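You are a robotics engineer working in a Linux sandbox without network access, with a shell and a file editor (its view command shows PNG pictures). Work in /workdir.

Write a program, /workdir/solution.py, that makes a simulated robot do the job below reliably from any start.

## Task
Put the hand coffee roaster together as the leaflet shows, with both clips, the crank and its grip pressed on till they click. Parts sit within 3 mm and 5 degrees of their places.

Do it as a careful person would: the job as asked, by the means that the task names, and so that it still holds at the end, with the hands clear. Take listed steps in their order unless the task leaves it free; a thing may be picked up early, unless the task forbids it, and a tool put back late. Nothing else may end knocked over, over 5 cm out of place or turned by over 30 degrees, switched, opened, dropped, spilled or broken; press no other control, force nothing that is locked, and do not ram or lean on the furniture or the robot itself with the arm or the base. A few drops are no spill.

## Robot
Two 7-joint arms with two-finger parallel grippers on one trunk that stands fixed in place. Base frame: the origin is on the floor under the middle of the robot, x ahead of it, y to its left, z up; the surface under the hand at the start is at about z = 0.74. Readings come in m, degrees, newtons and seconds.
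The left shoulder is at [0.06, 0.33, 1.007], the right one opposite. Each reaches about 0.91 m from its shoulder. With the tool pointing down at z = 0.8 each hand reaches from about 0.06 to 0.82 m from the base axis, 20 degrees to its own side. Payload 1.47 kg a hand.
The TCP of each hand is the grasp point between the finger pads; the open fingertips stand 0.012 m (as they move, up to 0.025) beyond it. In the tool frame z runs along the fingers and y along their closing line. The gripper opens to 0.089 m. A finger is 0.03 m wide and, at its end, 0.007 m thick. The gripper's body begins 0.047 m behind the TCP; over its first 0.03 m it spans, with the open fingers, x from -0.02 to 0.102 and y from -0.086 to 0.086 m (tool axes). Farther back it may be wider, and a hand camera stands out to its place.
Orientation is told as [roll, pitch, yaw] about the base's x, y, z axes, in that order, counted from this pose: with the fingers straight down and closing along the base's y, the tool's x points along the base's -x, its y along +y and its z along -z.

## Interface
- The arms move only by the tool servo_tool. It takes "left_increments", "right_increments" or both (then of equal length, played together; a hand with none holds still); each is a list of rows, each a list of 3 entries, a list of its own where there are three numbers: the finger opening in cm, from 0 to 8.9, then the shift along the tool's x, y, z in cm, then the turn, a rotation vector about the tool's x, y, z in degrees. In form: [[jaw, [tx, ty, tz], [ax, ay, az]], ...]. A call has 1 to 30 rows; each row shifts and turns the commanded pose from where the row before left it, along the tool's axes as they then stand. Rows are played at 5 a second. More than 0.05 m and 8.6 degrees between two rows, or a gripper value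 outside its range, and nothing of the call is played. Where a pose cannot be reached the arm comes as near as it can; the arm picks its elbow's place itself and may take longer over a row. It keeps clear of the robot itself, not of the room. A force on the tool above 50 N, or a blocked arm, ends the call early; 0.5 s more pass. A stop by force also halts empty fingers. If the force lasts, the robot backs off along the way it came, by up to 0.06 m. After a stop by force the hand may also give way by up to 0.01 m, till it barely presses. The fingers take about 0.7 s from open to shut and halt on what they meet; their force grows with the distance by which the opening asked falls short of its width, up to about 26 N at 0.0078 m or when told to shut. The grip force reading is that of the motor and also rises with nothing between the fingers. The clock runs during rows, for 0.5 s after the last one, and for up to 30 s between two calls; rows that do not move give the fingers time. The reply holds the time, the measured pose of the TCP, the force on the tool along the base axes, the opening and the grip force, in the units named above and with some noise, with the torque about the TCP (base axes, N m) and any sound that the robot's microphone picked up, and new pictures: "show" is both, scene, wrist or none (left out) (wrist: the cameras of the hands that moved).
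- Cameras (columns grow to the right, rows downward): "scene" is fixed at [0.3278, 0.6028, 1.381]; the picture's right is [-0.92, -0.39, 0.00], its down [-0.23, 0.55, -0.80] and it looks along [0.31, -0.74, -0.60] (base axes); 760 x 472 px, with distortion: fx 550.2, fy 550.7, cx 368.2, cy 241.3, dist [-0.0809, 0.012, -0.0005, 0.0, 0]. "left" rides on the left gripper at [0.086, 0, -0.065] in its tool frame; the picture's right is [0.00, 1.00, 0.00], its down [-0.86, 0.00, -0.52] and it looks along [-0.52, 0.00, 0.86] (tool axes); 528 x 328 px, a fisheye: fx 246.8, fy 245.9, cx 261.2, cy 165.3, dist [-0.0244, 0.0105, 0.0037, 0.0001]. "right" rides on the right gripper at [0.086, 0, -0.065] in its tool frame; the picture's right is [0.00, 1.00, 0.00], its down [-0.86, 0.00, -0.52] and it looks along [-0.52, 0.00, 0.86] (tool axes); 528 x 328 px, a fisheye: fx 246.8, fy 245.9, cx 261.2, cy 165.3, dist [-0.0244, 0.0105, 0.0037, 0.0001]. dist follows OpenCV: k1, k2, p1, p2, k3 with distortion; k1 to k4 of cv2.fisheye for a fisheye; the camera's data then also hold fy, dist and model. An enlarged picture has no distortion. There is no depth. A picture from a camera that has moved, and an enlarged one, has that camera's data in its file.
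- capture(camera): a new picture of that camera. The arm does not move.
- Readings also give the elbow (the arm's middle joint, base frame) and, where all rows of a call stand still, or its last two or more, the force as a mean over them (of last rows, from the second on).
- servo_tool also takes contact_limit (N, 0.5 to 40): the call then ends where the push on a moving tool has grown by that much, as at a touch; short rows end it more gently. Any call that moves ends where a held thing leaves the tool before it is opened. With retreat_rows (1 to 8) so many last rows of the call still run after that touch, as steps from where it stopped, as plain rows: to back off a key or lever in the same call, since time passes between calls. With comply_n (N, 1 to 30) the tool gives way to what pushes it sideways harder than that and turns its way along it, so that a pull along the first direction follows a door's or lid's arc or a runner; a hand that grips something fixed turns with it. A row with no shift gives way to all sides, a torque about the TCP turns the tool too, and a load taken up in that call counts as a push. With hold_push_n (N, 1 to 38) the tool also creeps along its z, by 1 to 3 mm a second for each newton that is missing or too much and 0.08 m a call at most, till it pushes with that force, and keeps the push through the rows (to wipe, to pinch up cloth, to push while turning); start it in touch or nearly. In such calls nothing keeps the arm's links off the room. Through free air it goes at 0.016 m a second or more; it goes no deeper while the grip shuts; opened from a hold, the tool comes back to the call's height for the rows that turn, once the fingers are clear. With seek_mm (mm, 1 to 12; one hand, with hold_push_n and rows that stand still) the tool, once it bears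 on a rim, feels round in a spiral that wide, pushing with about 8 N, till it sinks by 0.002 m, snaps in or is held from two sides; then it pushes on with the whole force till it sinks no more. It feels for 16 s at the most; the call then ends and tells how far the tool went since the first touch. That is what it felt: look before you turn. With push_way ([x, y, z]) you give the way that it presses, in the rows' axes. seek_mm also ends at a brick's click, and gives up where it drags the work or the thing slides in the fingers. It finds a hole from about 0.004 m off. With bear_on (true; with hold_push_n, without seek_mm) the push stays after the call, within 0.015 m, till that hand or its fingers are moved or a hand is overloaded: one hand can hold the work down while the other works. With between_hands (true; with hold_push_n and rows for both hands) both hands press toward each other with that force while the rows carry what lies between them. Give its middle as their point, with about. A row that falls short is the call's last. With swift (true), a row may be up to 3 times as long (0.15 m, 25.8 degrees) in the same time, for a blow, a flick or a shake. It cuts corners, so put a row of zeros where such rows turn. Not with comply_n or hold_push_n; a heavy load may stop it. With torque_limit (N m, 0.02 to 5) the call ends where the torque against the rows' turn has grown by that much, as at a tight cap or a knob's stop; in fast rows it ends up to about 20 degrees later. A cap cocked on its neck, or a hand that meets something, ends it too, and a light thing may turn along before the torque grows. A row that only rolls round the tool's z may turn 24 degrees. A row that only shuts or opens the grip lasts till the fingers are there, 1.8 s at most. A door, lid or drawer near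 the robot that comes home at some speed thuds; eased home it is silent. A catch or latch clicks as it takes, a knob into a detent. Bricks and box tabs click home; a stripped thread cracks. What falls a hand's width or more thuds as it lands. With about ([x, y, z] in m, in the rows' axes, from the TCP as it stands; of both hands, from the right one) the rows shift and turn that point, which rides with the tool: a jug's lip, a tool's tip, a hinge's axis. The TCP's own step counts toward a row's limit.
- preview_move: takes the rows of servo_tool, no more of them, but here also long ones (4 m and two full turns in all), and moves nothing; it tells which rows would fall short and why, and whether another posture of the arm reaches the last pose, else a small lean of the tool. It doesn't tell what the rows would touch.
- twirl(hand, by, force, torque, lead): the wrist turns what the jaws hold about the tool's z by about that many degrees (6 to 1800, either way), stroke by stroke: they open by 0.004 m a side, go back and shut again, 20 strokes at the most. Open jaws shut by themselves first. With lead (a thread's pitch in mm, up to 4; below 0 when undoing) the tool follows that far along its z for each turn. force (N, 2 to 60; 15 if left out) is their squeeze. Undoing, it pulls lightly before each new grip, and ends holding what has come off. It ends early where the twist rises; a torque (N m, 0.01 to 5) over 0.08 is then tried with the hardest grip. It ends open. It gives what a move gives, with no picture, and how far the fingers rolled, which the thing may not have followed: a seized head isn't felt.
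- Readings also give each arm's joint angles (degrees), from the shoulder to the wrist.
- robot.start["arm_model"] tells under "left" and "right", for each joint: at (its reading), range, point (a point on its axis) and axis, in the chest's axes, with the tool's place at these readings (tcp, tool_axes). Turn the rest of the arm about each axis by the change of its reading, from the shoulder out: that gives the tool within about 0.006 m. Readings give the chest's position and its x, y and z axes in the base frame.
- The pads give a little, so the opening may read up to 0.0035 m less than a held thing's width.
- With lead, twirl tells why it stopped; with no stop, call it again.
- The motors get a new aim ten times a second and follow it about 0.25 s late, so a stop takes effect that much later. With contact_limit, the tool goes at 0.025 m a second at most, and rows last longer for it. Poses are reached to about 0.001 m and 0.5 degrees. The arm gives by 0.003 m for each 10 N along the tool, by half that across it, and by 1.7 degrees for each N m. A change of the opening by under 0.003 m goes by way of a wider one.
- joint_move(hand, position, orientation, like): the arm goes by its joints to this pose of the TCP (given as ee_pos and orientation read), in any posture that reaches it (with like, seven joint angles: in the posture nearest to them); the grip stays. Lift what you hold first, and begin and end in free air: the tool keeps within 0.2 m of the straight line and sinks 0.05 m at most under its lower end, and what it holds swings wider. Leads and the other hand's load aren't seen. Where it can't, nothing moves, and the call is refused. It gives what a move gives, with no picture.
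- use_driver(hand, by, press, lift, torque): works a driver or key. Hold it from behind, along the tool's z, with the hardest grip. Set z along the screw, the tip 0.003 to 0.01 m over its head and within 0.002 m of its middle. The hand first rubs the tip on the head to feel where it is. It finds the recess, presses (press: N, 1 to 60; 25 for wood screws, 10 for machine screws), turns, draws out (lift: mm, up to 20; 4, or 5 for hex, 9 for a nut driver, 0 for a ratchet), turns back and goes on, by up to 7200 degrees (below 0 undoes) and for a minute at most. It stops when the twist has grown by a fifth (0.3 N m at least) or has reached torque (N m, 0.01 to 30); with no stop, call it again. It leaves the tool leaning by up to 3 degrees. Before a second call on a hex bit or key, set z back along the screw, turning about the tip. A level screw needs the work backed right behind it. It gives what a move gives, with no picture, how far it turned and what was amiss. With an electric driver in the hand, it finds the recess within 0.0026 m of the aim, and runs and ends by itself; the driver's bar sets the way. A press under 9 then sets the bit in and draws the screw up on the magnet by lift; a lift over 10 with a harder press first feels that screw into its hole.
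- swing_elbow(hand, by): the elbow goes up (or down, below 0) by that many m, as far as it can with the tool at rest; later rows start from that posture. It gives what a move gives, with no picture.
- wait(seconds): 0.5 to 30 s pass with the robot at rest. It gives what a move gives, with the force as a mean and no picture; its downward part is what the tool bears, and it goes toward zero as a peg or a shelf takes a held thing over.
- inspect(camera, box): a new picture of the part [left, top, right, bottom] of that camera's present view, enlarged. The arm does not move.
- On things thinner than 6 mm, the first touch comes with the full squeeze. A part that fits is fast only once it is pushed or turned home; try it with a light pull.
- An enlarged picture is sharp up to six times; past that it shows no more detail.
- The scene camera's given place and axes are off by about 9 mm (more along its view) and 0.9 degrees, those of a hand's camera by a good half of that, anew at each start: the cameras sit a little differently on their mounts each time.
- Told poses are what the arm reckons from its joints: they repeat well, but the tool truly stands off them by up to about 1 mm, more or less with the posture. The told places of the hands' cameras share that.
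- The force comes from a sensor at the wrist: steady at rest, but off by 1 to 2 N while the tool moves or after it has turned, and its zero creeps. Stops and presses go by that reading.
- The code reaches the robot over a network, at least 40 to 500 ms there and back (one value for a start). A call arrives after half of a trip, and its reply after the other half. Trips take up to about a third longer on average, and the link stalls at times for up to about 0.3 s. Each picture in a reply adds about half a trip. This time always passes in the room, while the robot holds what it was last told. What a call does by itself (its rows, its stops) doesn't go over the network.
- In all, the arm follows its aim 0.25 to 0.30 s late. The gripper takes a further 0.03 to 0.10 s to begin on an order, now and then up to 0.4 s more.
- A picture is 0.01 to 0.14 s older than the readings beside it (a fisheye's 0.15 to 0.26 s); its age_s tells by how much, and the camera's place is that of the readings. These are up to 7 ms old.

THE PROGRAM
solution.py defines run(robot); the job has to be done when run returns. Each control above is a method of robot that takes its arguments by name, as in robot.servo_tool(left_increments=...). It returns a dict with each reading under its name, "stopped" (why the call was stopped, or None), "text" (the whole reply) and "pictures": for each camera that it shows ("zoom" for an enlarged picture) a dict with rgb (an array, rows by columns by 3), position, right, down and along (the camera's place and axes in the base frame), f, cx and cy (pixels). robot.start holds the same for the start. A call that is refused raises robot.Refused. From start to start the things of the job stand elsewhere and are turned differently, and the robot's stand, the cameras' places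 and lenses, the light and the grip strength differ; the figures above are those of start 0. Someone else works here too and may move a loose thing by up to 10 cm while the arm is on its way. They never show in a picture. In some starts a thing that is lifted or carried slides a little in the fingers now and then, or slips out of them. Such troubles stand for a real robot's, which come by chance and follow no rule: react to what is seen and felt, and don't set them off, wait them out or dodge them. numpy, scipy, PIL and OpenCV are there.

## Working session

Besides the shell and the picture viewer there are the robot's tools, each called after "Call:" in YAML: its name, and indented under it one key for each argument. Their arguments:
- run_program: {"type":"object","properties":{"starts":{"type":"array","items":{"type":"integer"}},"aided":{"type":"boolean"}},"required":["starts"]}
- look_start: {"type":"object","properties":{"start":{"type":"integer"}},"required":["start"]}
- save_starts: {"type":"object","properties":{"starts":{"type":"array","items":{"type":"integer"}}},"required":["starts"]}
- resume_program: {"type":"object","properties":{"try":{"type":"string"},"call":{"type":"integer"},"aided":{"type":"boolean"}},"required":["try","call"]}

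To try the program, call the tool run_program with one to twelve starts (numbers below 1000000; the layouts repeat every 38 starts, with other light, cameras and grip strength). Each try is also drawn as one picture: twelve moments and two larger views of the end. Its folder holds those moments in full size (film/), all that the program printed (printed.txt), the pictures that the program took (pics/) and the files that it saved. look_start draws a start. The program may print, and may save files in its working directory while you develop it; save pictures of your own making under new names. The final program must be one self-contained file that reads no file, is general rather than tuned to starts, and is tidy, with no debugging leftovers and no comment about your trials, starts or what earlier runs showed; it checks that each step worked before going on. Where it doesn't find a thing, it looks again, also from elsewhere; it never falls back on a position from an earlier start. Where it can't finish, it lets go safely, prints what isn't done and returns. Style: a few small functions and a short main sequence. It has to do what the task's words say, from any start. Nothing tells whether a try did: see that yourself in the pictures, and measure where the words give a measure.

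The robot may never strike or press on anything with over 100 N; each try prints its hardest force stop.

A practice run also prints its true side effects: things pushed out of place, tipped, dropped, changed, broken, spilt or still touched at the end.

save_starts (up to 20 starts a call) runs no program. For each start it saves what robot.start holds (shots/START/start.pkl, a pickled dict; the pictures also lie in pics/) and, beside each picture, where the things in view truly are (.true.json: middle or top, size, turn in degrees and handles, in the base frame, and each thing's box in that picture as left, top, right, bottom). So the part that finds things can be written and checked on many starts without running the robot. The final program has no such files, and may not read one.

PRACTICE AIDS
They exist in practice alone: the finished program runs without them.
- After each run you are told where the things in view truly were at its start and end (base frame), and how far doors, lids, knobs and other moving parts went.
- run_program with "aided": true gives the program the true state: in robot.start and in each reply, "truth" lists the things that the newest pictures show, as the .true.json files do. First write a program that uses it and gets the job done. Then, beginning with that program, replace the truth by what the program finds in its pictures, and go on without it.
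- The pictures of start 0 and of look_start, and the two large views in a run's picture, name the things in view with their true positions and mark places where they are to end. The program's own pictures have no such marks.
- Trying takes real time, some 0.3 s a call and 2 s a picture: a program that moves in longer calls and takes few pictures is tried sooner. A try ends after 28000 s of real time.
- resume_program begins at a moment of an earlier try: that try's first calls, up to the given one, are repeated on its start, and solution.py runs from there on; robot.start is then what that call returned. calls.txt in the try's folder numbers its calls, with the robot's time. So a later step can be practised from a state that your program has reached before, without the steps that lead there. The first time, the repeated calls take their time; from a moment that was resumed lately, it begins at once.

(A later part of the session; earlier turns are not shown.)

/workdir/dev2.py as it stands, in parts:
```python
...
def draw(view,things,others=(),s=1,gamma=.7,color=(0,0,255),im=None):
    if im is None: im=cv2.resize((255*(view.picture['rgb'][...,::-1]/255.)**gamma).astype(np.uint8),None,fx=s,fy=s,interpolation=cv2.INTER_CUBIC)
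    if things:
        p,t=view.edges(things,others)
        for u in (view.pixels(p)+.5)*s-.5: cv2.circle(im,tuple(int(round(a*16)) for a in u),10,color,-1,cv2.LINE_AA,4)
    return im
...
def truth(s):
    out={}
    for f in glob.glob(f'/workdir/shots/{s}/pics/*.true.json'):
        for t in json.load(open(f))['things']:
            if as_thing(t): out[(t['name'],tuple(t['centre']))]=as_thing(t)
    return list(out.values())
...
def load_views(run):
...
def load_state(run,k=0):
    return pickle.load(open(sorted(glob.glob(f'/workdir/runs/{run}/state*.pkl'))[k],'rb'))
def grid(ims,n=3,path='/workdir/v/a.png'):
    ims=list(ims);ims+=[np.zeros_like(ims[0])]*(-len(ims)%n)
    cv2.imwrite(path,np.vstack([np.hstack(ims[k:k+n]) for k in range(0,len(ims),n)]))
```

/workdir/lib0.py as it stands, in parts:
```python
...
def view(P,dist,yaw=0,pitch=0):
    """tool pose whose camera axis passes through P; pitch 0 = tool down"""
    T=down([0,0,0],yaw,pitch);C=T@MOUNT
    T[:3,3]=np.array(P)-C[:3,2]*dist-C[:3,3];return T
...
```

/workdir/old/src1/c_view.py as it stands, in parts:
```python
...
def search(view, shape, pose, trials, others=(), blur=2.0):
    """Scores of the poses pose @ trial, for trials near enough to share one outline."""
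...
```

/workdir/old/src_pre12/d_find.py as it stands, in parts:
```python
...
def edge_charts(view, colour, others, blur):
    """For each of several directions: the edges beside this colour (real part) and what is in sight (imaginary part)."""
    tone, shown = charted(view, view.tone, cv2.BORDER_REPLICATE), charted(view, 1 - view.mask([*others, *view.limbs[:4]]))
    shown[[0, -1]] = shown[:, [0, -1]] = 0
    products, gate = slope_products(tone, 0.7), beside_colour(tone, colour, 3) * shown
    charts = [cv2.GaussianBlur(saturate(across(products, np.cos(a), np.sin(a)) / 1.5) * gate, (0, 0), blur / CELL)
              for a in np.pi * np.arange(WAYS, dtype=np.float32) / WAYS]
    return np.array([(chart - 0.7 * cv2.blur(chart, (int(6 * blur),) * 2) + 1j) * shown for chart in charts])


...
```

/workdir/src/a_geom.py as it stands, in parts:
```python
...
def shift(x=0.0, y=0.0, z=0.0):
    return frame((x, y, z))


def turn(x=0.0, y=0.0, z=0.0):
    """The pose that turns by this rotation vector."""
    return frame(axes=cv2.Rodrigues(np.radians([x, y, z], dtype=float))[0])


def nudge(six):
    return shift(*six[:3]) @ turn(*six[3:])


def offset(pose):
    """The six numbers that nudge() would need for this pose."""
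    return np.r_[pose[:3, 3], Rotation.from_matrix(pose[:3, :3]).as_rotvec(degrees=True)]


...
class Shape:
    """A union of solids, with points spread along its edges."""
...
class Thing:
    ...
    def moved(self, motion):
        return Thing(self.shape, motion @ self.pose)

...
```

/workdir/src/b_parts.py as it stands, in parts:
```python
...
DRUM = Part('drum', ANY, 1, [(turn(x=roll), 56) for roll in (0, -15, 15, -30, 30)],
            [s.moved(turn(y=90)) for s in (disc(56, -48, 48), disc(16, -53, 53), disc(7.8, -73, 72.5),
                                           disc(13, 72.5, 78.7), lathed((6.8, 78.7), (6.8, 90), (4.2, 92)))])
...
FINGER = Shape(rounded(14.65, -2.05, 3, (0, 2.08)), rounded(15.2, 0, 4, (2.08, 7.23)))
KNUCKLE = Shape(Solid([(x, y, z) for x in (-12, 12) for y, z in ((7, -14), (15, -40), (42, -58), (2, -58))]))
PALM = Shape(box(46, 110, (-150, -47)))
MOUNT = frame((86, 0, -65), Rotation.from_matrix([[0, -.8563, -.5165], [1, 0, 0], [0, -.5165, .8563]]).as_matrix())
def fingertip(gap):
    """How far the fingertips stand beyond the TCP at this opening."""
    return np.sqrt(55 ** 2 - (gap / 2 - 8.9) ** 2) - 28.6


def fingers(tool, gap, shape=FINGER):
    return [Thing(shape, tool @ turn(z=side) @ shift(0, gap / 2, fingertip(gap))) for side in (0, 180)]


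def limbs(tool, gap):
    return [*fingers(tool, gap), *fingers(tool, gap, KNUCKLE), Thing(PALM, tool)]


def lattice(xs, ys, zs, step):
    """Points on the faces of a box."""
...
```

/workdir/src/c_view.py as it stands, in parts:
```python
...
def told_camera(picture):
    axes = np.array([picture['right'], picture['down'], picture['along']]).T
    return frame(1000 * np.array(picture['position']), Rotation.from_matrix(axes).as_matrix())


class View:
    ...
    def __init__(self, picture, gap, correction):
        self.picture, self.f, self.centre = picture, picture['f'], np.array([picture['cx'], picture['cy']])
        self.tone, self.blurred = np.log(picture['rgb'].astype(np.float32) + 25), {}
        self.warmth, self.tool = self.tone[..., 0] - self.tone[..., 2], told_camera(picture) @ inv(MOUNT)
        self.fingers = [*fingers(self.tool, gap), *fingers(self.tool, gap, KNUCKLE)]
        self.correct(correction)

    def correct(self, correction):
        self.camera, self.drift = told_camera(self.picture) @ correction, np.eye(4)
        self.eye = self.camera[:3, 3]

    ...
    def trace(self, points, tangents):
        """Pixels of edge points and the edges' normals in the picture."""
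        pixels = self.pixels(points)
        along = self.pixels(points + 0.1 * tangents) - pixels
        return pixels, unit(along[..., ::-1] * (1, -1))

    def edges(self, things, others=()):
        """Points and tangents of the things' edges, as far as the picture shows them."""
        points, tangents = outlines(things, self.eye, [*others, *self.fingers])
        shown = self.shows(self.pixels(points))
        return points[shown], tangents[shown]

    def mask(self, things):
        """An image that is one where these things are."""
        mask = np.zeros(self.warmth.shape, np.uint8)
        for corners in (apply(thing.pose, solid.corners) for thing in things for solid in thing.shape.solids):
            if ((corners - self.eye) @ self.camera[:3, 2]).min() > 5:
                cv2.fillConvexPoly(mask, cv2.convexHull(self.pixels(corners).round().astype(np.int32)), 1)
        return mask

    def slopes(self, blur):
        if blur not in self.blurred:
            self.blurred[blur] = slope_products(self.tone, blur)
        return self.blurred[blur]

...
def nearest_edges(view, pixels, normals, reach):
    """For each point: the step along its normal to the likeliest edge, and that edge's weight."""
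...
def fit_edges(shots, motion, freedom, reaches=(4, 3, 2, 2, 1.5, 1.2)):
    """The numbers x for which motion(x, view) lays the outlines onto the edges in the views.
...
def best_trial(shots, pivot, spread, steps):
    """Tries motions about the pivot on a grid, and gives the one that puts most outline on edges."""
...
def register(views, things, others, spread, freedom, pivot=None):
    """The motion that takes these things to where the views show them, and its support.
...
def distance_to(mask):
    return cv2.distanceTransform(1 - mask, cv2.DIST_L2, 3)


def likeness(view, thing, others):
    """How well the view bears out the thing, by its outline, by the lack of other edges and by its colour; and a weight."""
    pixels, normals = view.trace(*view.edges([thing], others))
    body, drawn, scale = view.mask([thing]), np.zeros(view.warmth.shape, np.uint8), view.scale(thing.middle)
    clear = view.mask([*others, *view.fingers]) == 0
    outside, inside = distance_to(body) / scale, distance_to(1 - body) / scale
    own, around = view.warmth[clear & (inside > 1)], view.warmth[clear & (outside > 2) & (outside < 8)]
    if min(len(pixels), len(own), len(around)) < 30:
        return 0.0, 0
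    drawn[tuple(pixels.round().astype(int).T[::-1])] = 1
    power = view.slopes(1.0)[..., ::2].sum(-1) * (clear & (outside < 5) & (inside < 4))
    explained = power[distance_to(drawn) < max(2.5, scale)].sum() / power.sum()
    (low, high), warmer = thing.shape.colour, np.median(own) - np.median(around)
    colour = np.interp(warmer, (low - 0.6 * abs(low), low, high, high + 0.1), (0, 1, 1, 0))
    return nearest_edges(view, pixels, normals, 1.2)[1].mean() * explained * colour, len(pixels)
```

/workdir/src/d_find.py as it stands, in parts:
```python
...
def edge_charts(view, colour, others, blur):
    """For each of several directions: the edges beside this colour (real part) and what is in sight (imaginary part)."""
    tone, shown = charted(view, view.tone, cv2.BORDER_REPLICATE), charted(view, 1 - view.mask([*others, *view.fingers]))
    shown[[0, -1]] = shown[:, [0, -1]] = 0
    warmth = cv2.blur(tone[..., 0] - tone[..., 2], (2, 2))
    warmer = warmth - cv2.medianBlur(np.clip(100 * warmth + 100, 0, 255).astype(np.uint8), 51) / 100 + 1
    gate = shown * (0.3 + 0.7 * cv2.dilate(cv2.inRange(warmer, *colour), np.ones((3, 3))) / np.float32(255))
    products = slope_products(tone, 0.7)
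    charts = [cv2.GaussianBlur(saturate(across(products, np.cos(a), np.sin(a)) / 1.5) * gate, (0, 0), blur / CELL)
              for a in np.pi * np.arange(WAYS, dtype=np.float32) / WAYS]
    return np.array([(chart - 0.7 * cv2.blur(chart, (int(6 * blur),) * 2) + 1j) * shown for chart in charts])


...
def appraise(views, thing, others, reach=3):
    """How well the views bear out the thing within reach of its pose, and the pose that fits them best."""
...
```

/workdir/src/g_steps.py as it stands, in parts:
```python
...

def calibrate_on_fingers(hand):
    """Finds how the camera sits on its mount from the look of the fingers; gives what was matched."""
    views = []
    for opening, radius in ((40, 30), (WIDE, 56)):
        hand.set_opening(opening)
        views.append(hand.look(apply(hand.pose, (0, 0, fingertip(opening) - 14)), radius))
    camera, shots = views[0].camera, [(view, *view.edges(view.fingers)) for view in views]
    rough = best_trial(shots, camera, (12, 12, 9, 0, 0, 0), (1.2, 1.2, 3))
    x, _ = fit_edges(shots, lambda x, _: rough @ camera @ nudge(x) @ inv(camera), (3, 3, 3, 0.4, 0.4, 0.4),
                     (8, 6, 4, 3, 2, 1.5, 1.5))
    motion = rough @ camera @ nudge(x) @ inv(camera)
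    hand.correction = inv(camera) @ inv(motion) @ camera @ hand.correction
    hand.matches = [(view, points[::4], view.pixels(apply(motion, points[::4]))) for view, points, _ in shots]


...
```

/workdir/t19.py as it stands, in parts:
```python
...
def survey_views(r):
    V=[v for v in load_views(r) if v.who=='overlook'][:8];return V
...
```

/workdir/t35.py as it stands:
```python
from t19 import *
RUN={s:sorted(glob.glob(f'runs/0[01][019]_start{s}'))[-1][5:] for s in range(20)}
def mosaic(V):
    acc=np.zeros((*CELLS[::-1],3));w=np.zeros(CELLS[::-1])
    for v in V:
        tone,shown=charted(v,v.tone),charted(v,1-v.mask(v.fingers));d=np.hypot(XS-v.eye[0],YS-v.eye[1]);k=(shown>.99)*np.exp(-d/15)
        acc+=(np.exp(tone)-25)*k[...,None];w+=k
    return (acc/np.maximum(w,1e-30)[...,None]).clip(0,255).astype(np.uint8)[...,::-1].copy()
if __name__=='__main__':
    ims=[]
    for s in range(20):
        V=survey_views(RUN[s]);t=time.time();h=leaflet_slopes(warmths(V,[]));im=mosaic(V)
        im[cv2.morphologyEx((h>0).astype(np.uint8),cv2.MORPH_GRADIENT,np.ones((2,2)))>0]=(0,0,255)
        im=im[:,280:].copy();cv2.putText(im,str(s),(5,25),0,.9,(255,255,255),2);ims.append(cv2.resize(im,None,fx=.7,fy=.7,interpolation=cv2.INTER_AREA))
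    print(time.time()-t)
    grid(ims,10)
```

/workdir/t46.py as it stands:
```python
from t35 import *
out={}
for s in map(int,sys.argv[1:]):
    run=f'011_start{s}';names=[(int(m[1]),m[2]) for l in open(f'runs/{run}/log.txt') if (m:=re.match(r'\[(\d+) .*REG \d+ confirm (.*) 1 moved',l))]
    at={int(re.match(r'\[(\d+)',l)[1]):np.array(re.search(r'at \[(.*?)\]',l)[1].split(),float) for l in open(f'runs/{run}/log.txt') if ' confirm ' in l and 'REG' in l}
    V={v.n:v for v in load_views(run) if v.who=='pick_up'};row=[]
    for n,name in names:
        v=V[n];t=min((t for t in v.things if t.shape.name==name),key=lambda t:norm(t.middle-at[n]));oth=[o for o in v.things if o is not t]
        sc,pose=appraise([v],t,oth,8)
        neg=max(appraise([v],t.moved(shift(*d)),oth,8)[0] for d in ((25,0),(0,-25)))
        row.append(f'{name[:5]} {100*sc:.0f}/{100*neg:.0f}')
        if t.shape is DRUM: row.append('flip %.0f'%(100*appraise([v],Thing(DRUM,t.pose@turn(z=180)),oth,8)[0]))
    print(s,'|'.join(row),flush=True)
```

```bash
cd /workdir && export OMP_NUM_THREADS=1 OPENBLAS_NUM_THREADS=1 && cat > t47.py <<'E'
from t35 import *
ims=[]
for s,name,k in ((4,'flame ring',0),(14,'burner cup',0),(14,'chaff pan',0),(8,'drum',0),(7,'flame ring',0),(15,'flame ring',0)):
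    run=f'011_start{s}';names=[(int(m[1]),m[2]) for l in open(f'runs/{run}/log.txt') if (m:=re.match(r'\[(\d+) .*REG \d+ confirm (.*) 1 moved',l))]
    V={v.n:v for v in load_views(run) if v.who=='pick_up'}
    v=V[[n for n,nm in names if nm==name][k]];t=[t for t in v.things if t.shape.name==name][0];oth=[o for o in v.things if o is not t]
    sc,pose=appraise([v],t,oth,8);im=draw(v,[Thing(t.shape,pose)],oth);ims.append(im)
    print(s,name,sc,pose[:3,3]-t.pose[:3,3],v.side)
grid(ims,3)
E
python3 t47.py; grep corr runs/011_start14/log.txt runs/011_start8/log.txt| cut -c1-250; grep -h "drum" runs/011_start8/log.txt | cut -c1-170 | head
```

```text
4 flame ring 0.074907461721803 [-1.14  0.65 -0.05] left
14 burner cup 0.11692372224214125 [-3.48 -0.88 -0.06] right
14 chaff pan 0.2601624824692417 [-2.54 -0.11  0.19] right
8 drum 0.3711809173676764 [ 5.83 -0.31 -0.09] right
7 flame ring 0.2367181101466957 [ 0.61  0.59 -0.02] right
15 flame ring 0.15554255423691085 [ 0.91 -0.42 -0.12] right
runs/011_start14/log.txt:[44 t=87 cpu=14]   corr [[-3.46, 3.64, -2.86, 0.15, 0.09, -0.25], [-1.89, 4.24, 9.32, 0.98, 0.25, -0.11]] base [549.2 -14.3 740. ] -94.85524207870014
runs/011_start8/log.txt:[56 t=124 cpu=15]   corr [[3.77, -0.89, 5.54, 0.06, -0.11, -0.38], [-1.44, 0.89, -0.51, -0.04, 0.01, 0.04]] base [550.3 -10.  740. ] -99.99748891508742
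[27 t=47 cpu=11]   stock drum [ 728.9 -171.6  773. ] 87
[408 t=815 cpu=98] ===== (11, 'drum')
[408 t=815 cpu=101]   plan drum right w 56 grasp [-0.  0.  7.  0. -0. -0.] posture [ 609.1   60.7 -105.2] [517.9  54.1  47. ]
[411 t=829 cpu=101]   REG 300 confirm drum 1 moved [ 5.8 -0.3 -0.1  0.   0.  -0.1] at [ 734.7 -171.9  772.9] sup 0.66
[421 t=858 cpu=104]   REG 306 align drum 1 moved [ 0.2  1.5 -1.3  0.6 -0.1 -0.2] at [547.6 -20.7 889.6] sup 0.48
[424 t=863 cpu=106]   REG 312 align drum 1 moved [ 0.1 -0.3 -0.8 -0.5  0.1 -0.2] at [549.7 -19.3 870.4] sup 0.54
[430 t=873 cpu=107]   REG 318 check_seated drum 1 moved [-0.3  1.4  0.2 -0.2  0.   0.1] at [549.1 -19.2 846.8] sup 0.53
[430 t=873 cpu=107]   TRUE drum minus believed [ 2.9 18.2  0.4] tilt 0 yaw 80 -100
```

View /workdir/v/a.png

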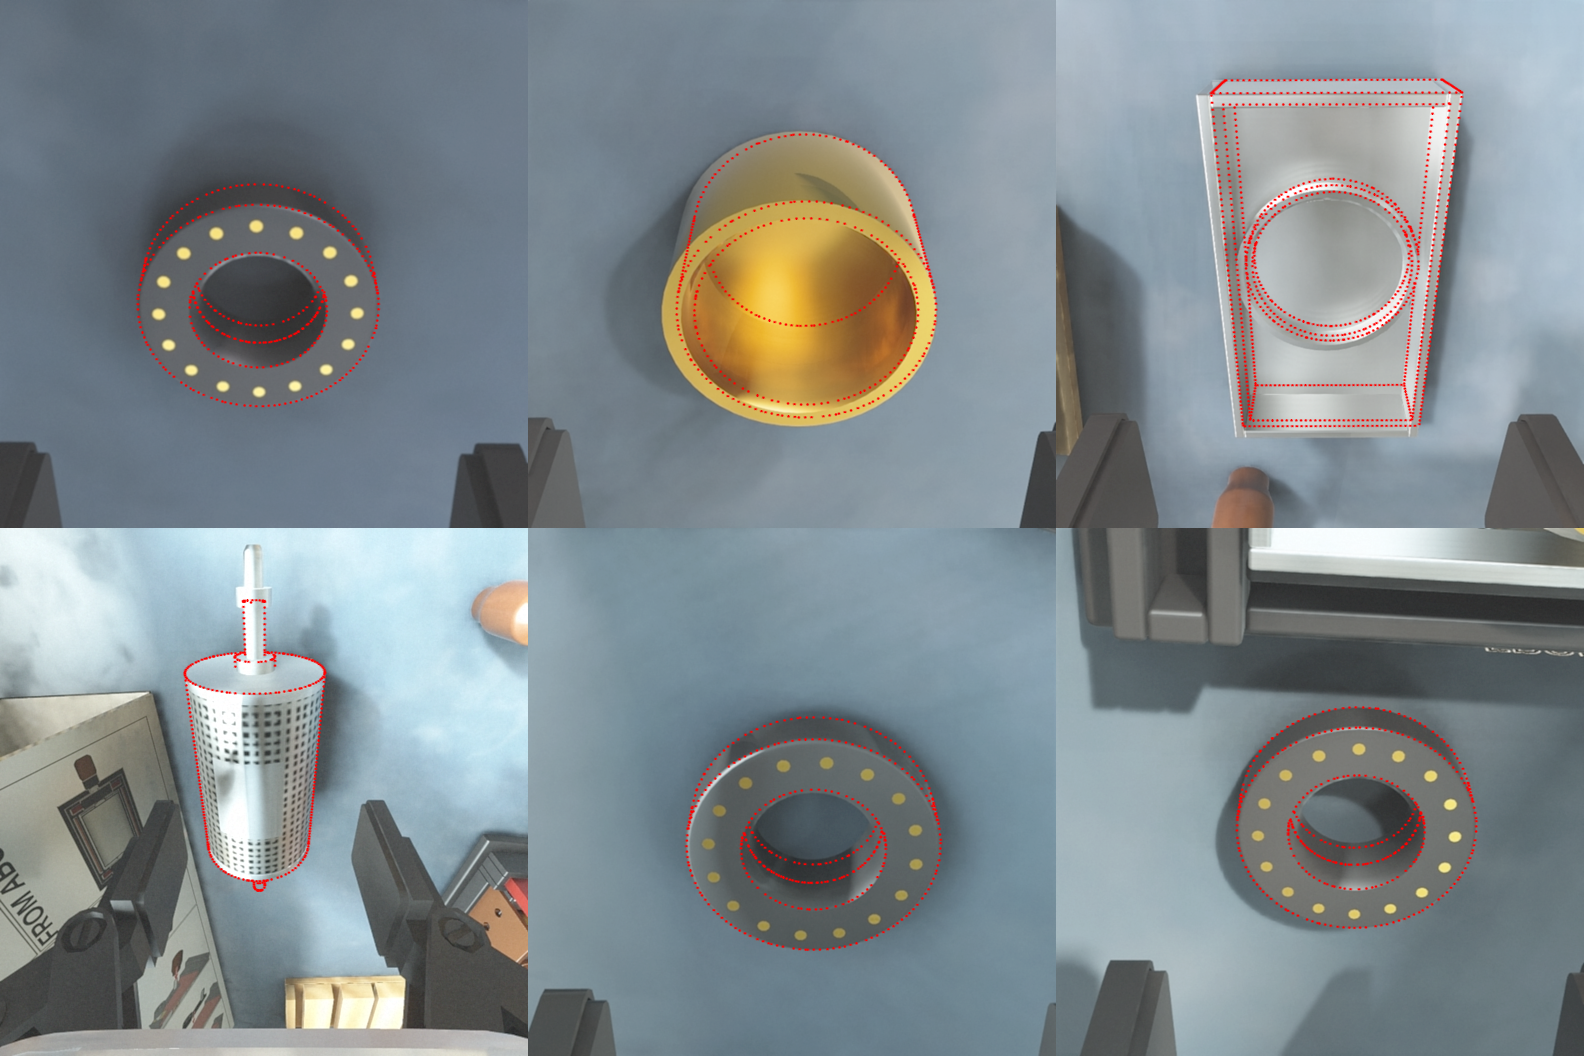

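```bash
cd /workdir && export OMP_NUM_THREADS=1 OPENBLAS_NUM_THREADS=1 && cat > t48.py <<'E'
from t35 import *
def fcal(views,spread,steps):
    camera,shots=views[0].camera,[(v,*v.edges(v.fingers[:2])) for v in views]
    rough=best_trial(shots,camera,spread,steps)
    x,su=fit_edges(shots,lambda x,_:rough@camera@nudge(x)@inv(camera),(3,3,3,.4,.4,.4),(8,6,4,3,2,1.5,1.5))
    m=rough@camera@nudge(x)@inv(camera);return inv(camera)@inv(m)@camera,su
ims=[]
for s in range(20):
    V=[v for v in load_views(RUN[s]) if v.who=='calibrate_on_fingers'];row=[]
    try: C=load_state(RUN[s])['corr']
    except IndexError: C=[np.eye(4)]*2
    for j in (0,1):
        vs=V[2*j:2*j+2]
        for v in vs: v.correct(np.eye(4))
        c1,s1=fcal(vs,(12,12,9,0,0,0),(1.2,1.2,3));c2,s2=fcal(vs,(14,14,21,0,0,0),(1.4,1.4,3))
        print(s,j,'old',offset(c1)[:3].round(1),'%.2f'%s1,'wide',offset(c2).round(1),'%.2f'%s2,'final',offset(C[j]).round(1),flush=True)
        if s==14 and j==1:
            for c in (c1,c2):
                for v in vs: v.correct(c);ims.append(draw(v,v.fingers[:2]))
grid(ims,2)
E
timeout 550 python3 t48.py
```

```text
0 0 old [ 2.1 -3.4  3.4] 0.57 wide [ 2.1 -3.4  3.4  0.2  0.2 -0.2] 0.57 final [ 1.8 -2.6  2.9  0.7  0.3 -0.2]
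0 1 old [ 0.2  3.4 -0.9] 0.76 wide [ 0.2  3.3 -0.9  0.   0.4 -0. ] 0.76 final [ 0.4  3.  -0.7 -0.2  0.3 -0. ]
1 0 old [ 5.4  1.3 -3.1] 0.61 wide [ 5.4  1.3 -3.1 -0.1  0.6  0.3] 0.61 final [ 5.2  1.6 -3.2  0.   0.6  0.3]
1 1 old [-2.7  3.4 -0.8] 0.60 wide [-2.7  3.4 -0.8  0.2 -0.4 -0.3] 0.60 final [-2.5  3.  -0.6  0.  -0.4 -0.3]
2 0 old [-5.8 -6.5 -2.1] 0.26 wide [-6.  -5.5  0.5 -0.  -0.3  0.4] 0.53 final [0. 0. 0. 0. 0. 0.]
2 1 old [ 0.3 -0.4 -5.2] 0.75 wide [ 0.3 -0.5 -5.2 -0.1 -0.2 -0.4] 0.75 final [0. 0. 0. 0. 0. 0.]
3 0 old [-9.  -0.5  0.9] 0.51 wide [-9.  -0.5  0.9  0.   0.3 -0.2] 0.51 final [-9.3 -0.4  1.   0.   0.5 -0.2]
3 1 old [ 1.4 -1.   0.3] 0.79 wide [ 1.4 -1.   0.3  0.2 -0.1 -0.3] 0.79 final [ 1.2 -0.9  0.2  0.3 -0.1 -0.3]
4 0 old [ 2.2 -4.3 -3.6] 0.58 wide [ 2.2 -4.3 -3.6  0.2 -0.4 -0.1] 0.58 final [ 2.2 -4.7 -3.3 -0.1 -0.5 -0.1]
4 1 old [-5.3  0.6 -1.2] 0.66 wide [-5.   0.5 -1.2  0.3  0.5  0.1] 0.66 final [-5.4  0.6 -1.2  0.4  0.6  0. ]
5 0 old [ 3.   2.3 -1.6] 0.61 wide [ 2.9  2.3 -1.6  0.1  0.3  0.1] 0.61 final [ 2.8  1.8 -1.4 -0.3  0.3  0.1]
5 1 old [ 1.6 -5.5  3. ] 0.61 wide [ 1.6 -5.5  3.   0.5 -0.3  0.1] 0.61 final [ 1.6 -6.1  3.4  0.1 -0.3  0.1]
6 0 old [0.1 3.2 0.1] 0.62 wide [ 0.1  3.1  0.1 -0.2 -0.7 -0.3] 0.63 final [ 0.4  3.2  0.1 -0.2 -0.9 -0.3]
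6 1 old [ 4.9 -1.3 -7.2] 0.67 wide [ 4.9 -1.2 -7.2 -0.2 -0.3  0.4] 0.67 final [ 4.8 -1.4 -7.1 -0.3 -0.3  0.4]
7 0 old [-2.6  5.7 -5.9] 0.69 wide [-2.6  5.7 -5.9  0.2  0.3 -0.1] 0.69 final [-2.8  6.  -6.   0.3  0.4 -0.1]
7 1 old [-3.7 -5.5  3.7] 0.59 wide [-3.7 -5.5  3.7  0.3 -0.1 -0.2] 0.58 final [-3.4 -6.1  4.  -0.1 -0.3 -0.2]
8 0 old [ 4.  -1.   5.6] 0.54 wide [ 4.  -1.   5.6 -0.  -0.3 -0.3] 0.54 final [ 3.8 -0.9  5.5  0.1 -0.1 -0.4]
8 1 old [-1.4  0.9 -0.5] 0.75 wide [-1.4  0.9 -0.5 -0.   0.   0.1] 0.75 final [-1.4  0.9 -0.5 -0.   0.   0. ]
9 0 old [-2.3 -4.7 -6.1] 0.64 wide [-2.3 -4.7 -6.1  0.2  0.1  0.2] 0.64 final [-2.3 -5.  -5.9  0.   0.2  0.3]
9 1 old [ 1.3 -3.   1. ] 0.71 wide [ 1.3 -3.   1.   0.3  0.4  0. ] 0.71 final [ 1.3 -3.4  1.2 -0.   0.5 -0. ]
10 0 old [-1.5  2.8 -0.9] 0.69 wide [-1.5  2.7 -0.9 -0.1  0.1 -0.5] 0.69 final [-1.5  3.1 -1.1  0.1  0.1 -0.5]
10 1 old [-0.3 -1.3  6.7] 0.65 wide [-0.3 -1.3  6.7 -0.1  0.  -0.5] 0.66 final [-0.3 -1.1  6.5  0.1  0.  -0.5]
11 0 old [-0.3  4.9  8.2] 0.53 wide [-0.3  4.9  8.2 -0.   0.1 -0.3] 0.53 final [-0.2  4.6  8.3 -0.2  0.1 -0.3]
11 1 old [-5.5  1.9 10.2] 0.53 wide [-5.5  1.9 10.2  0.2 -0.1 -0.4] 0.53 final [-5.6  2.  10.1  0.3 -0.1 -0.4]
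12 0 old [-1.3 -2.   4.2] 0.62 wide [-1.3 -2.   4.2  0.3  0.4  0.5] 0.61 final [-1.6 -2.1  4.2  0.2  0.5  0.4]
12 1 old [ -1.    1.9 -10.8] 0.74 wide [ -1.    2.  -10.9  -0.1  -0.5   0.4] 0.73 final [ -1.1   1.2 -10.5  -0.5  -0.4   0.4]
13 0 old [-0.8  1.2  8. ] 0.53 wide [-0.8  1.2  8.   0.3  0.2 -0.5] 0.53 final [0. 0. 0. 0. 0. 0.]
13 1 old [ 1.1  3.5 -0.8] 0.76 wide [ 1.1  3.5 -0.8 -0.  -0.3  0.1] 0.76 final [0. 0. 0. 0. 0. 0.]
14 0 old [-3.3  3.8 -3. ] 0.62 wide [-3.3  3.8 -3.   0.2  0.  -0.2] 0.62 final [-3.5  3.6 -2.9  0.1  0.1 -0.3]
14 1 old [-1.8  2.8 10. ] 0.26 wide [-1.8 -1.4 16.8 -0.1  0.2 -0.2] 0.39 final [-1.9  4.2  9.3  1.   0.2 -0.1]
15 0 old [ 3.1 -2.3 -2.3] 0.65 wide [ 3.1 -2.3 -2.3  0.1  0.1  0.4] 0.65 final [ 3.2 -2.6 -2.1 -0.1  0.1  0.4]
15 1 old [-6.1 -3.7 -6.4] 0.64 wide [-6.1 -3.8 -6.4  0.3  0.  -0.3] 0.64 final [-6.1 -4.2 -6.1 -0.  -0.  -0.3]
16 0 old [-3.2 -0.2  8.7] 0.47 wide [-3.1 -0.2  8.6  0.1 -0.8 -0.1] 0.47 final [-3.5  0.3  8.4  0.5 -0.6 -0.2]
16 1 old [ 4.3 -0.9 -3.3] 0.73 wide [ 4.3 -0.9 -3.3 -0.1  0.2  0.2] 0.73 final [ 4.  -0.9 -3.3 -0.1  0.3  0.1]
17 0 old [ 3.2 -4.1  4.1] 0.47 wide [ 3.2 -4.1  4.1  0.1  0.4 -0.5] 0.47 final [ 2.8 -4.5  4.3 -0.1  0.5 -0.6]
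17 1 old [-0.6  1.2  2.9] 0.75 wide [-0.6  1.2  2.9 -0.5  0.  -0.3] 0.75 final [-0.9  0.8  3.1 -0.7  0.2 -0.3]
18 0 old [ 3.3 -1.4 -3.7] 0.64 wide [ 3.3 -1.5 -3.7  0.5 -0.1 -0.1] 0.64 final [ 3.2 -1.1 -3.8  0.7 -0.  -0.1]
18 1 old [-5.7 -6.5  2.2] 0.59 wide [-5.7 -6.5  2.2  0.1  0.7 -0.5] 0.59 final [-5.9 -6.4  2.2  0.2  0.8 -0.5]
19 0 old [-3.2 -0.2 -5. ] 0.71 wide [-3.2 -0.2 -5.   0.4  0.4  0.2] 0.70 final [-3.2  0.3 -5.2  0.6  0.4  0.2]
19 1 old [0.5 0.5 3. ] 0.74 wide [0.5 0.5 3.  0.2 0.4 0.3] 0.74 final [0.5 0.7 2.9 0.4 0.4 0.3]
```

View /workdir/v/a.png

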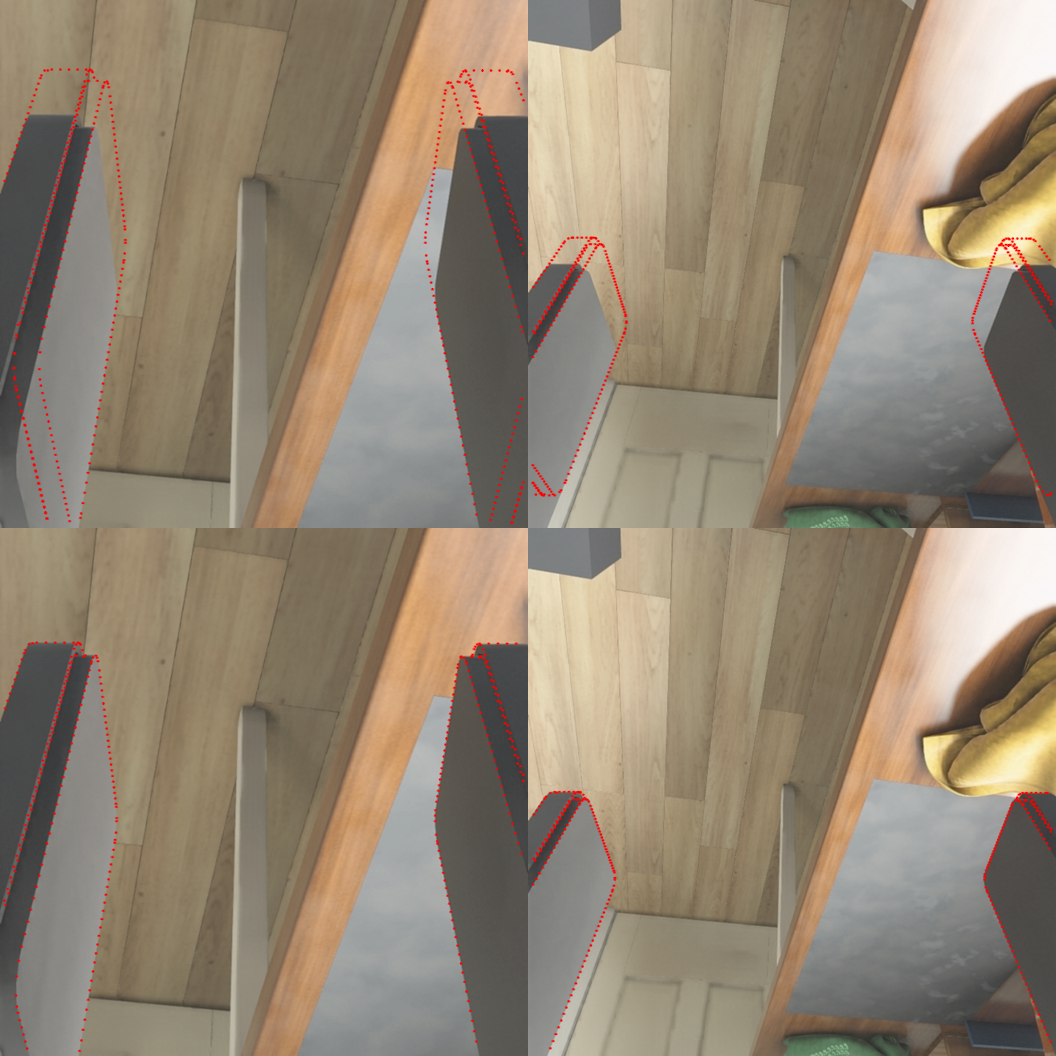

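```bash
cd /workdir
python3 - <<'E'
s=open('src/c_view.py').read()
s=s.replace("""        self.warmth, self.tool = self.tone[..., 0] - self.tone[..., 2], told_camera(picture) @ inv(MOUNT)
        self.fingers = [*fingers(self.tool, gap), *fingers(self.tool, gap, KNUCKLE)]
""","""        self.warmth, self.limbs = self.tone[..., 0] - self.tone[..., 2], limbs(told_camera(picture) @ inv(MOUNT), gap)
""").replace("*self.fingers","*self.limbs").replace("*view.fingers","*view.limbs")
a=s.index("def likeness")
s=s[:a]+'''def likeness(view, thing, others):
    """How well the view bears out the thing, by its outline, by the lack of other edges and by its colour; and a weight."""
    pixels, normals = view.trace(*view.edges([thing], others))
    if len(pixels) < 30:
        return 0.0, 0
    body, drawn, scale = view.mask([thing]), np.zeros(view.warmth.shape, np.uint8), view.scale(thing.middle)
    outside, inside = distance_to(body) / scale, distance_to(1 - body) / scale
    drawn[tuple(pixels.round().astype(int).T[::-1])] = 1
    clear, stray = view.mask([*others, *view.limbs]) == 0, distance_to(drawn) > max(2.5, scale)
    power = np.minimum(view.slopes(1.0)[..., ::2].sum(-1), 0.004) * (outside < 5) * (inside < 3)
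    explained = power[~stray].sum() / power[~stray | clear].sum()
    own, around = view.warmth[clear & (inside > 1)], view.warmth[clear & (outside > 2) & (outside < 8)]
    (low, high), colour = thing.shape.colour, 1.0
    if min(len(own), len(around)) > 30 and thing.holder is None:
        colour = np.interp(np.median(own) - np.median(around), (low - 0.6 * abs(low), low, high, high + 0.1), (0, 1, 1, 0))
    return nearest_edges(view, pixels, normals, 1.2)[1].mean() * explained * colour, len(pixels)
'''
open('src/c_view.py','w').write(s)
s=open('src/d_find.py').read()
s=s.replace("*view.fingers","*view.limbs")
s+='''

def has_shaft(views, drum):
    """How well the views show the long end of the drum's shaft where this pose of the drum puts it."""
    end, body = Thing(Shape(*DRUM.solids[3:]), drum), Thing(Shape(*DRUM.solids[:3]), drum)
    return np.mean([register([view], [end], [body], (2, 2, 0, 0, 0, 0), (1, 1, 1, 0, 0, 0))[1] for view in views])
'''
open('src/d_find.py','w').write(s)
s=open('src/a_geom.py').read()
s=s.replace("return Thing(self.shape, motion @ self.pose)","return Thing(self.shape, motion @ self.pose, self.holder)")
open('src/a_geom.py','w').write(s)
s=open('src/b_parts.py').read()
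s=s.replace('''def fingers(tool, gap, shape=FINGER):
    return [Thing(shape, tool @ turn(z=side) @ shift(0, gap / 2, fingertip(gap))) for side in (0, 180)]


def limbs(tool, gap):
    return [*fingers(tool, gap), *fingers(tool, gap, KNUCKLE), Thing(PALM, tool)]
''','''def limbs(tool, gap):
    """The two fingers, their knuckles and the palm."""
    sides = [tool @ turn(z=side) @ shift(0, gap / 2, fingertip(gap)) for side in (0, 180)]
    return [*[Thing(shape, side) for shape in (FINGER, KNUCKLE) for side in sides], Thing(PALM, tool)]
''')
open('src/b_parts.py','w').write(s)
E
sed -i 's/v.fingers/v.limbs/' t35.py
export OMP_NUM_THREADS=1 OPENBLAS_NUM_THREADS=1; cat > t49.py <<'E'
from t35 import *
for s in map(int,sys.argv[1:]):
    r=RUN[s];V=survey_views(r);d=[t for t in truth(s) if t.shape is DRUM]
    if d:
        p=d[0].pose;print(s,'shaft %.2f %.2f'%(has_shaft(V,p),has_shaft(V,p@turn(z=180))),end='; ',flush=True)
E
(timeout 400 python3 t46.py 3 4 5 7 8 15 17 > o1.txt 2>&1 & timeout 400 python3 t49.py $(seq 0 19) > o2.txt 2>&1; wait); cat o1.txt o2.txt
```

```text
3 base 50/24|chaff 38/17|burne 50/3|wick 63/1|flame 27/0|snuff 45/0|stand 62/49|stand 56/30|wind  70/52|wind  61/41|beari 40/0|beari 45/0|drum 39/20|flip 30|clip 27/0|clip 54/0|clip 53/0|crank 40/2|grip 33/0
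4 base 47/20|chaff 51/19|burne 53/0|burne 54/0|wick 62/1|flame 17/2|snuff 55/0|stand 56/31|stand 58/13|wind  63/46|wind  65/42|wind  48/47|wind  60/0|beari 55/0|beari 50/0|drum 35/13|flip 28|clip 61/22|crank 47/5|crank 42/5|grip 41/0
5 base 38/13|chaff 46/20|burne 49/2|wick 51/0|flame 30/3|snuff 54/0|stand 61/23|stand 61/12|wind  61/43|wind  67/47|beari 56/0|beari 57/0|drum 36/19|flip 29|clip 61/26|clip 59/23|crank 47/0|grip 38/2
7 base 53/25|chaff 38/14|chaff 36/6|burne 55/4|wick 67/0|flame 22/0|flame 31/0|snuff 61/0|stand 55/26|stand 61/15|wind  61/45|wind  73/58|wind  68/52|beari 55/0|beari 55/0|drum 31/16|flip 23|clip 40/17|clip 66/25|crank 44/1|crank 38/0|grip 34/0
8 base 37/27|chaff 44/7|burne 45/3|wick 56/0|flame 32/2|flame 24/0|snuff 51/0|stand 62/24|stand 62/39|wind  47/44|wind  71/46|wind  64/49|wind  59/1|beari 43/3|beari 53/0|drum 40/15|flip 37|clip 39/0|clip 37/0|crank 37/2|crank 38/0
15 base 38/25|chaff 44/19|burne 50/5|wick 52/0|flame 18/2|snuff 47/0|stand 62/30|stand 66/14|wind  54/42|wind  61/32|wind  66/47|wind  61/40|beari 50/0|beari 51/0|drum 24/12|flip 20|clip 39/16|clip 32/11|crank 37/0|grip 32/4
17 base 41/18|chaff 37/15|burne 47/5|wick 52/0|flame 24/2|snuff 49/0|stand 56/25
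0 shaft 0.06 0.05; 1 shaft 0.11 0.05; 2 shaft 0.05 0.03; 3 shaft 0.13 0.05; 4 shaft 0.15 0.06; 5 shaft 0.12 0.03; 6 shaft 0.07 0.09; 7 shaft 0.11 0.03; 8 shaft 0.11 0.05; 9 shaft 0.12 0.04; 10 shaft 0.05 0.04; 11 shaft 0.12 0.08; 12 shaft 0.07 0.03; 13 shaft 0.20 0.06; 14 shaft 0.05 0.05; 15 shaft 0.07 0.03; 16 shaft 0.05 0.04; 17 shaft 0.07 0.02; 18 shaft 0.12 0.03; 19 shaft 0.06 0.02; 
```

```bash
cd /workdir && export OMP_NUM_THREADS=1 OPENBLAS_NUM_THREADS=1; cat > t50.py <<'E'
from t35 import *
import inspect
src=open('src/c_view.py').read();src=src[src.index('def likeness'):].replace("    return nearest_edges(","    PARTS_.append((nearest_edges(view, pixels, normals, 1.2)[1].mean(),explained,colour,(power*stray*clear*(outside>0)).sum()/power[~stray|clear].sum()))\n    return nearest_edges(")
import dev2;PARTS_=dev2.PARTS_=[];exec(src,dev2.__dict__)
for s in map(int,sys.argv[1:]):
    run=f'011_start{s}';names=[(int(m[1]),m[2]) for l in open(f'runs/{run}/log.txt') if (m:=re.match(r'\[(\d+) .*REG \d+ confirm (.*) 1 moved',l))]
    at={int(re.match(r'\[(\d+)',l)[1]):np.array(re.search(r'at \[(.*?)\]',l)[1].split(),float) for l in open(f'runs/{run}/log.txt') if ' confirm ' in l and 'REG' in l}
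    V={v.n:v for v in load_views(run) if v.who=='pick_up'};row=[]
    for n,name in dict((b,a) for a,b in names).items().__reversed__():
        n,name=name,n
        if name not in ('flame ring','drum','clip','grip','chaff pan'): continue
        v=V[n];t=min((t for t in v.things if t.shape.name==name),key=lambda t:norm(t.middle-at[n]));oth=[o for o in v.things if o is not t]
        sc,pose=appraise([v],t,oth,8)
        row.append(f'{name[:5]} '+' '.join('%.0f'%(100*x) for x in PARTS_[-1]))
        if name=='drum': row.append('shaft %.2f %.2f'%(has_shaft([v],pose),has_shaft([v],pose@turn(z=180))))
    print(s,'|'.join(row),flush=True)
E
(timeout 400 python3 t50.py 3 4 5 7 8 > o1.txt 2>&1 & timeout 400 python3 t50.py 9 15 16 18 19 > o2.txt 2>&1; wait); cat o1.txt o2.txt
```

```text
3 grip 53 71 100 19|clip 76 81 100 16|drum 71 63 100 21|shaft 0.61 0.04|flame 52 60 100 26|chaff 55 79 100 15
4 grip 53 90 100 4|clip 77 90 100 5|drum 65 63 100 17|shaft 0.46 0.08|flame 39 52 100 11|chaff 66 88 100 4
5 grip 53 84 100 10|clip 77 88 100 8|drum 70 59 100 23|shaft 0.57 0.07|flame 53 66 100 20|chaff 64 83 100 12
7 grip 45 87 100 6|clip 83 91 100 4|drum 61 58 100 23|shaft 0.68 0.05|flame 53 68 100 8|chaff 58 73 100 11
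8 clip 61 71 100 20|drum 65 70 100 15|shaft 0.22 0.38|flame 52 52 100 39|chaff 65 77 100 16
9 grip 3 30 0 43|clip 78 85 100 10|drum 65 54 100 17|shaft 0.31 0.09|flame 59 68 100 19|chaff 61 79 100 13
15 grip 46 80 100 17|clip 47 79 100 19|drum 50 56 100 29|shaft 0.74 0.12|flame 48 43 100 44|chaff 61 84 100 10
16 grip 50 60 100 32|clip 40 59 100 13|drum 68 64 100 18|shaft 0.66 0.05|flame 46 71 100 13|chaff 59 76 100 12
18 clip 79 91 100 6|drum 74 58 100 23|shaft 0.70 0.07|flame 65 76 100 11|chaff 62 83 100 9
19 grip 56 85 100 8|clip 68 87 100 6|drum 67 49 100 21|shaft 0.68 0.08|flame 59 65 100 24|chaff 71 77 100 18
```

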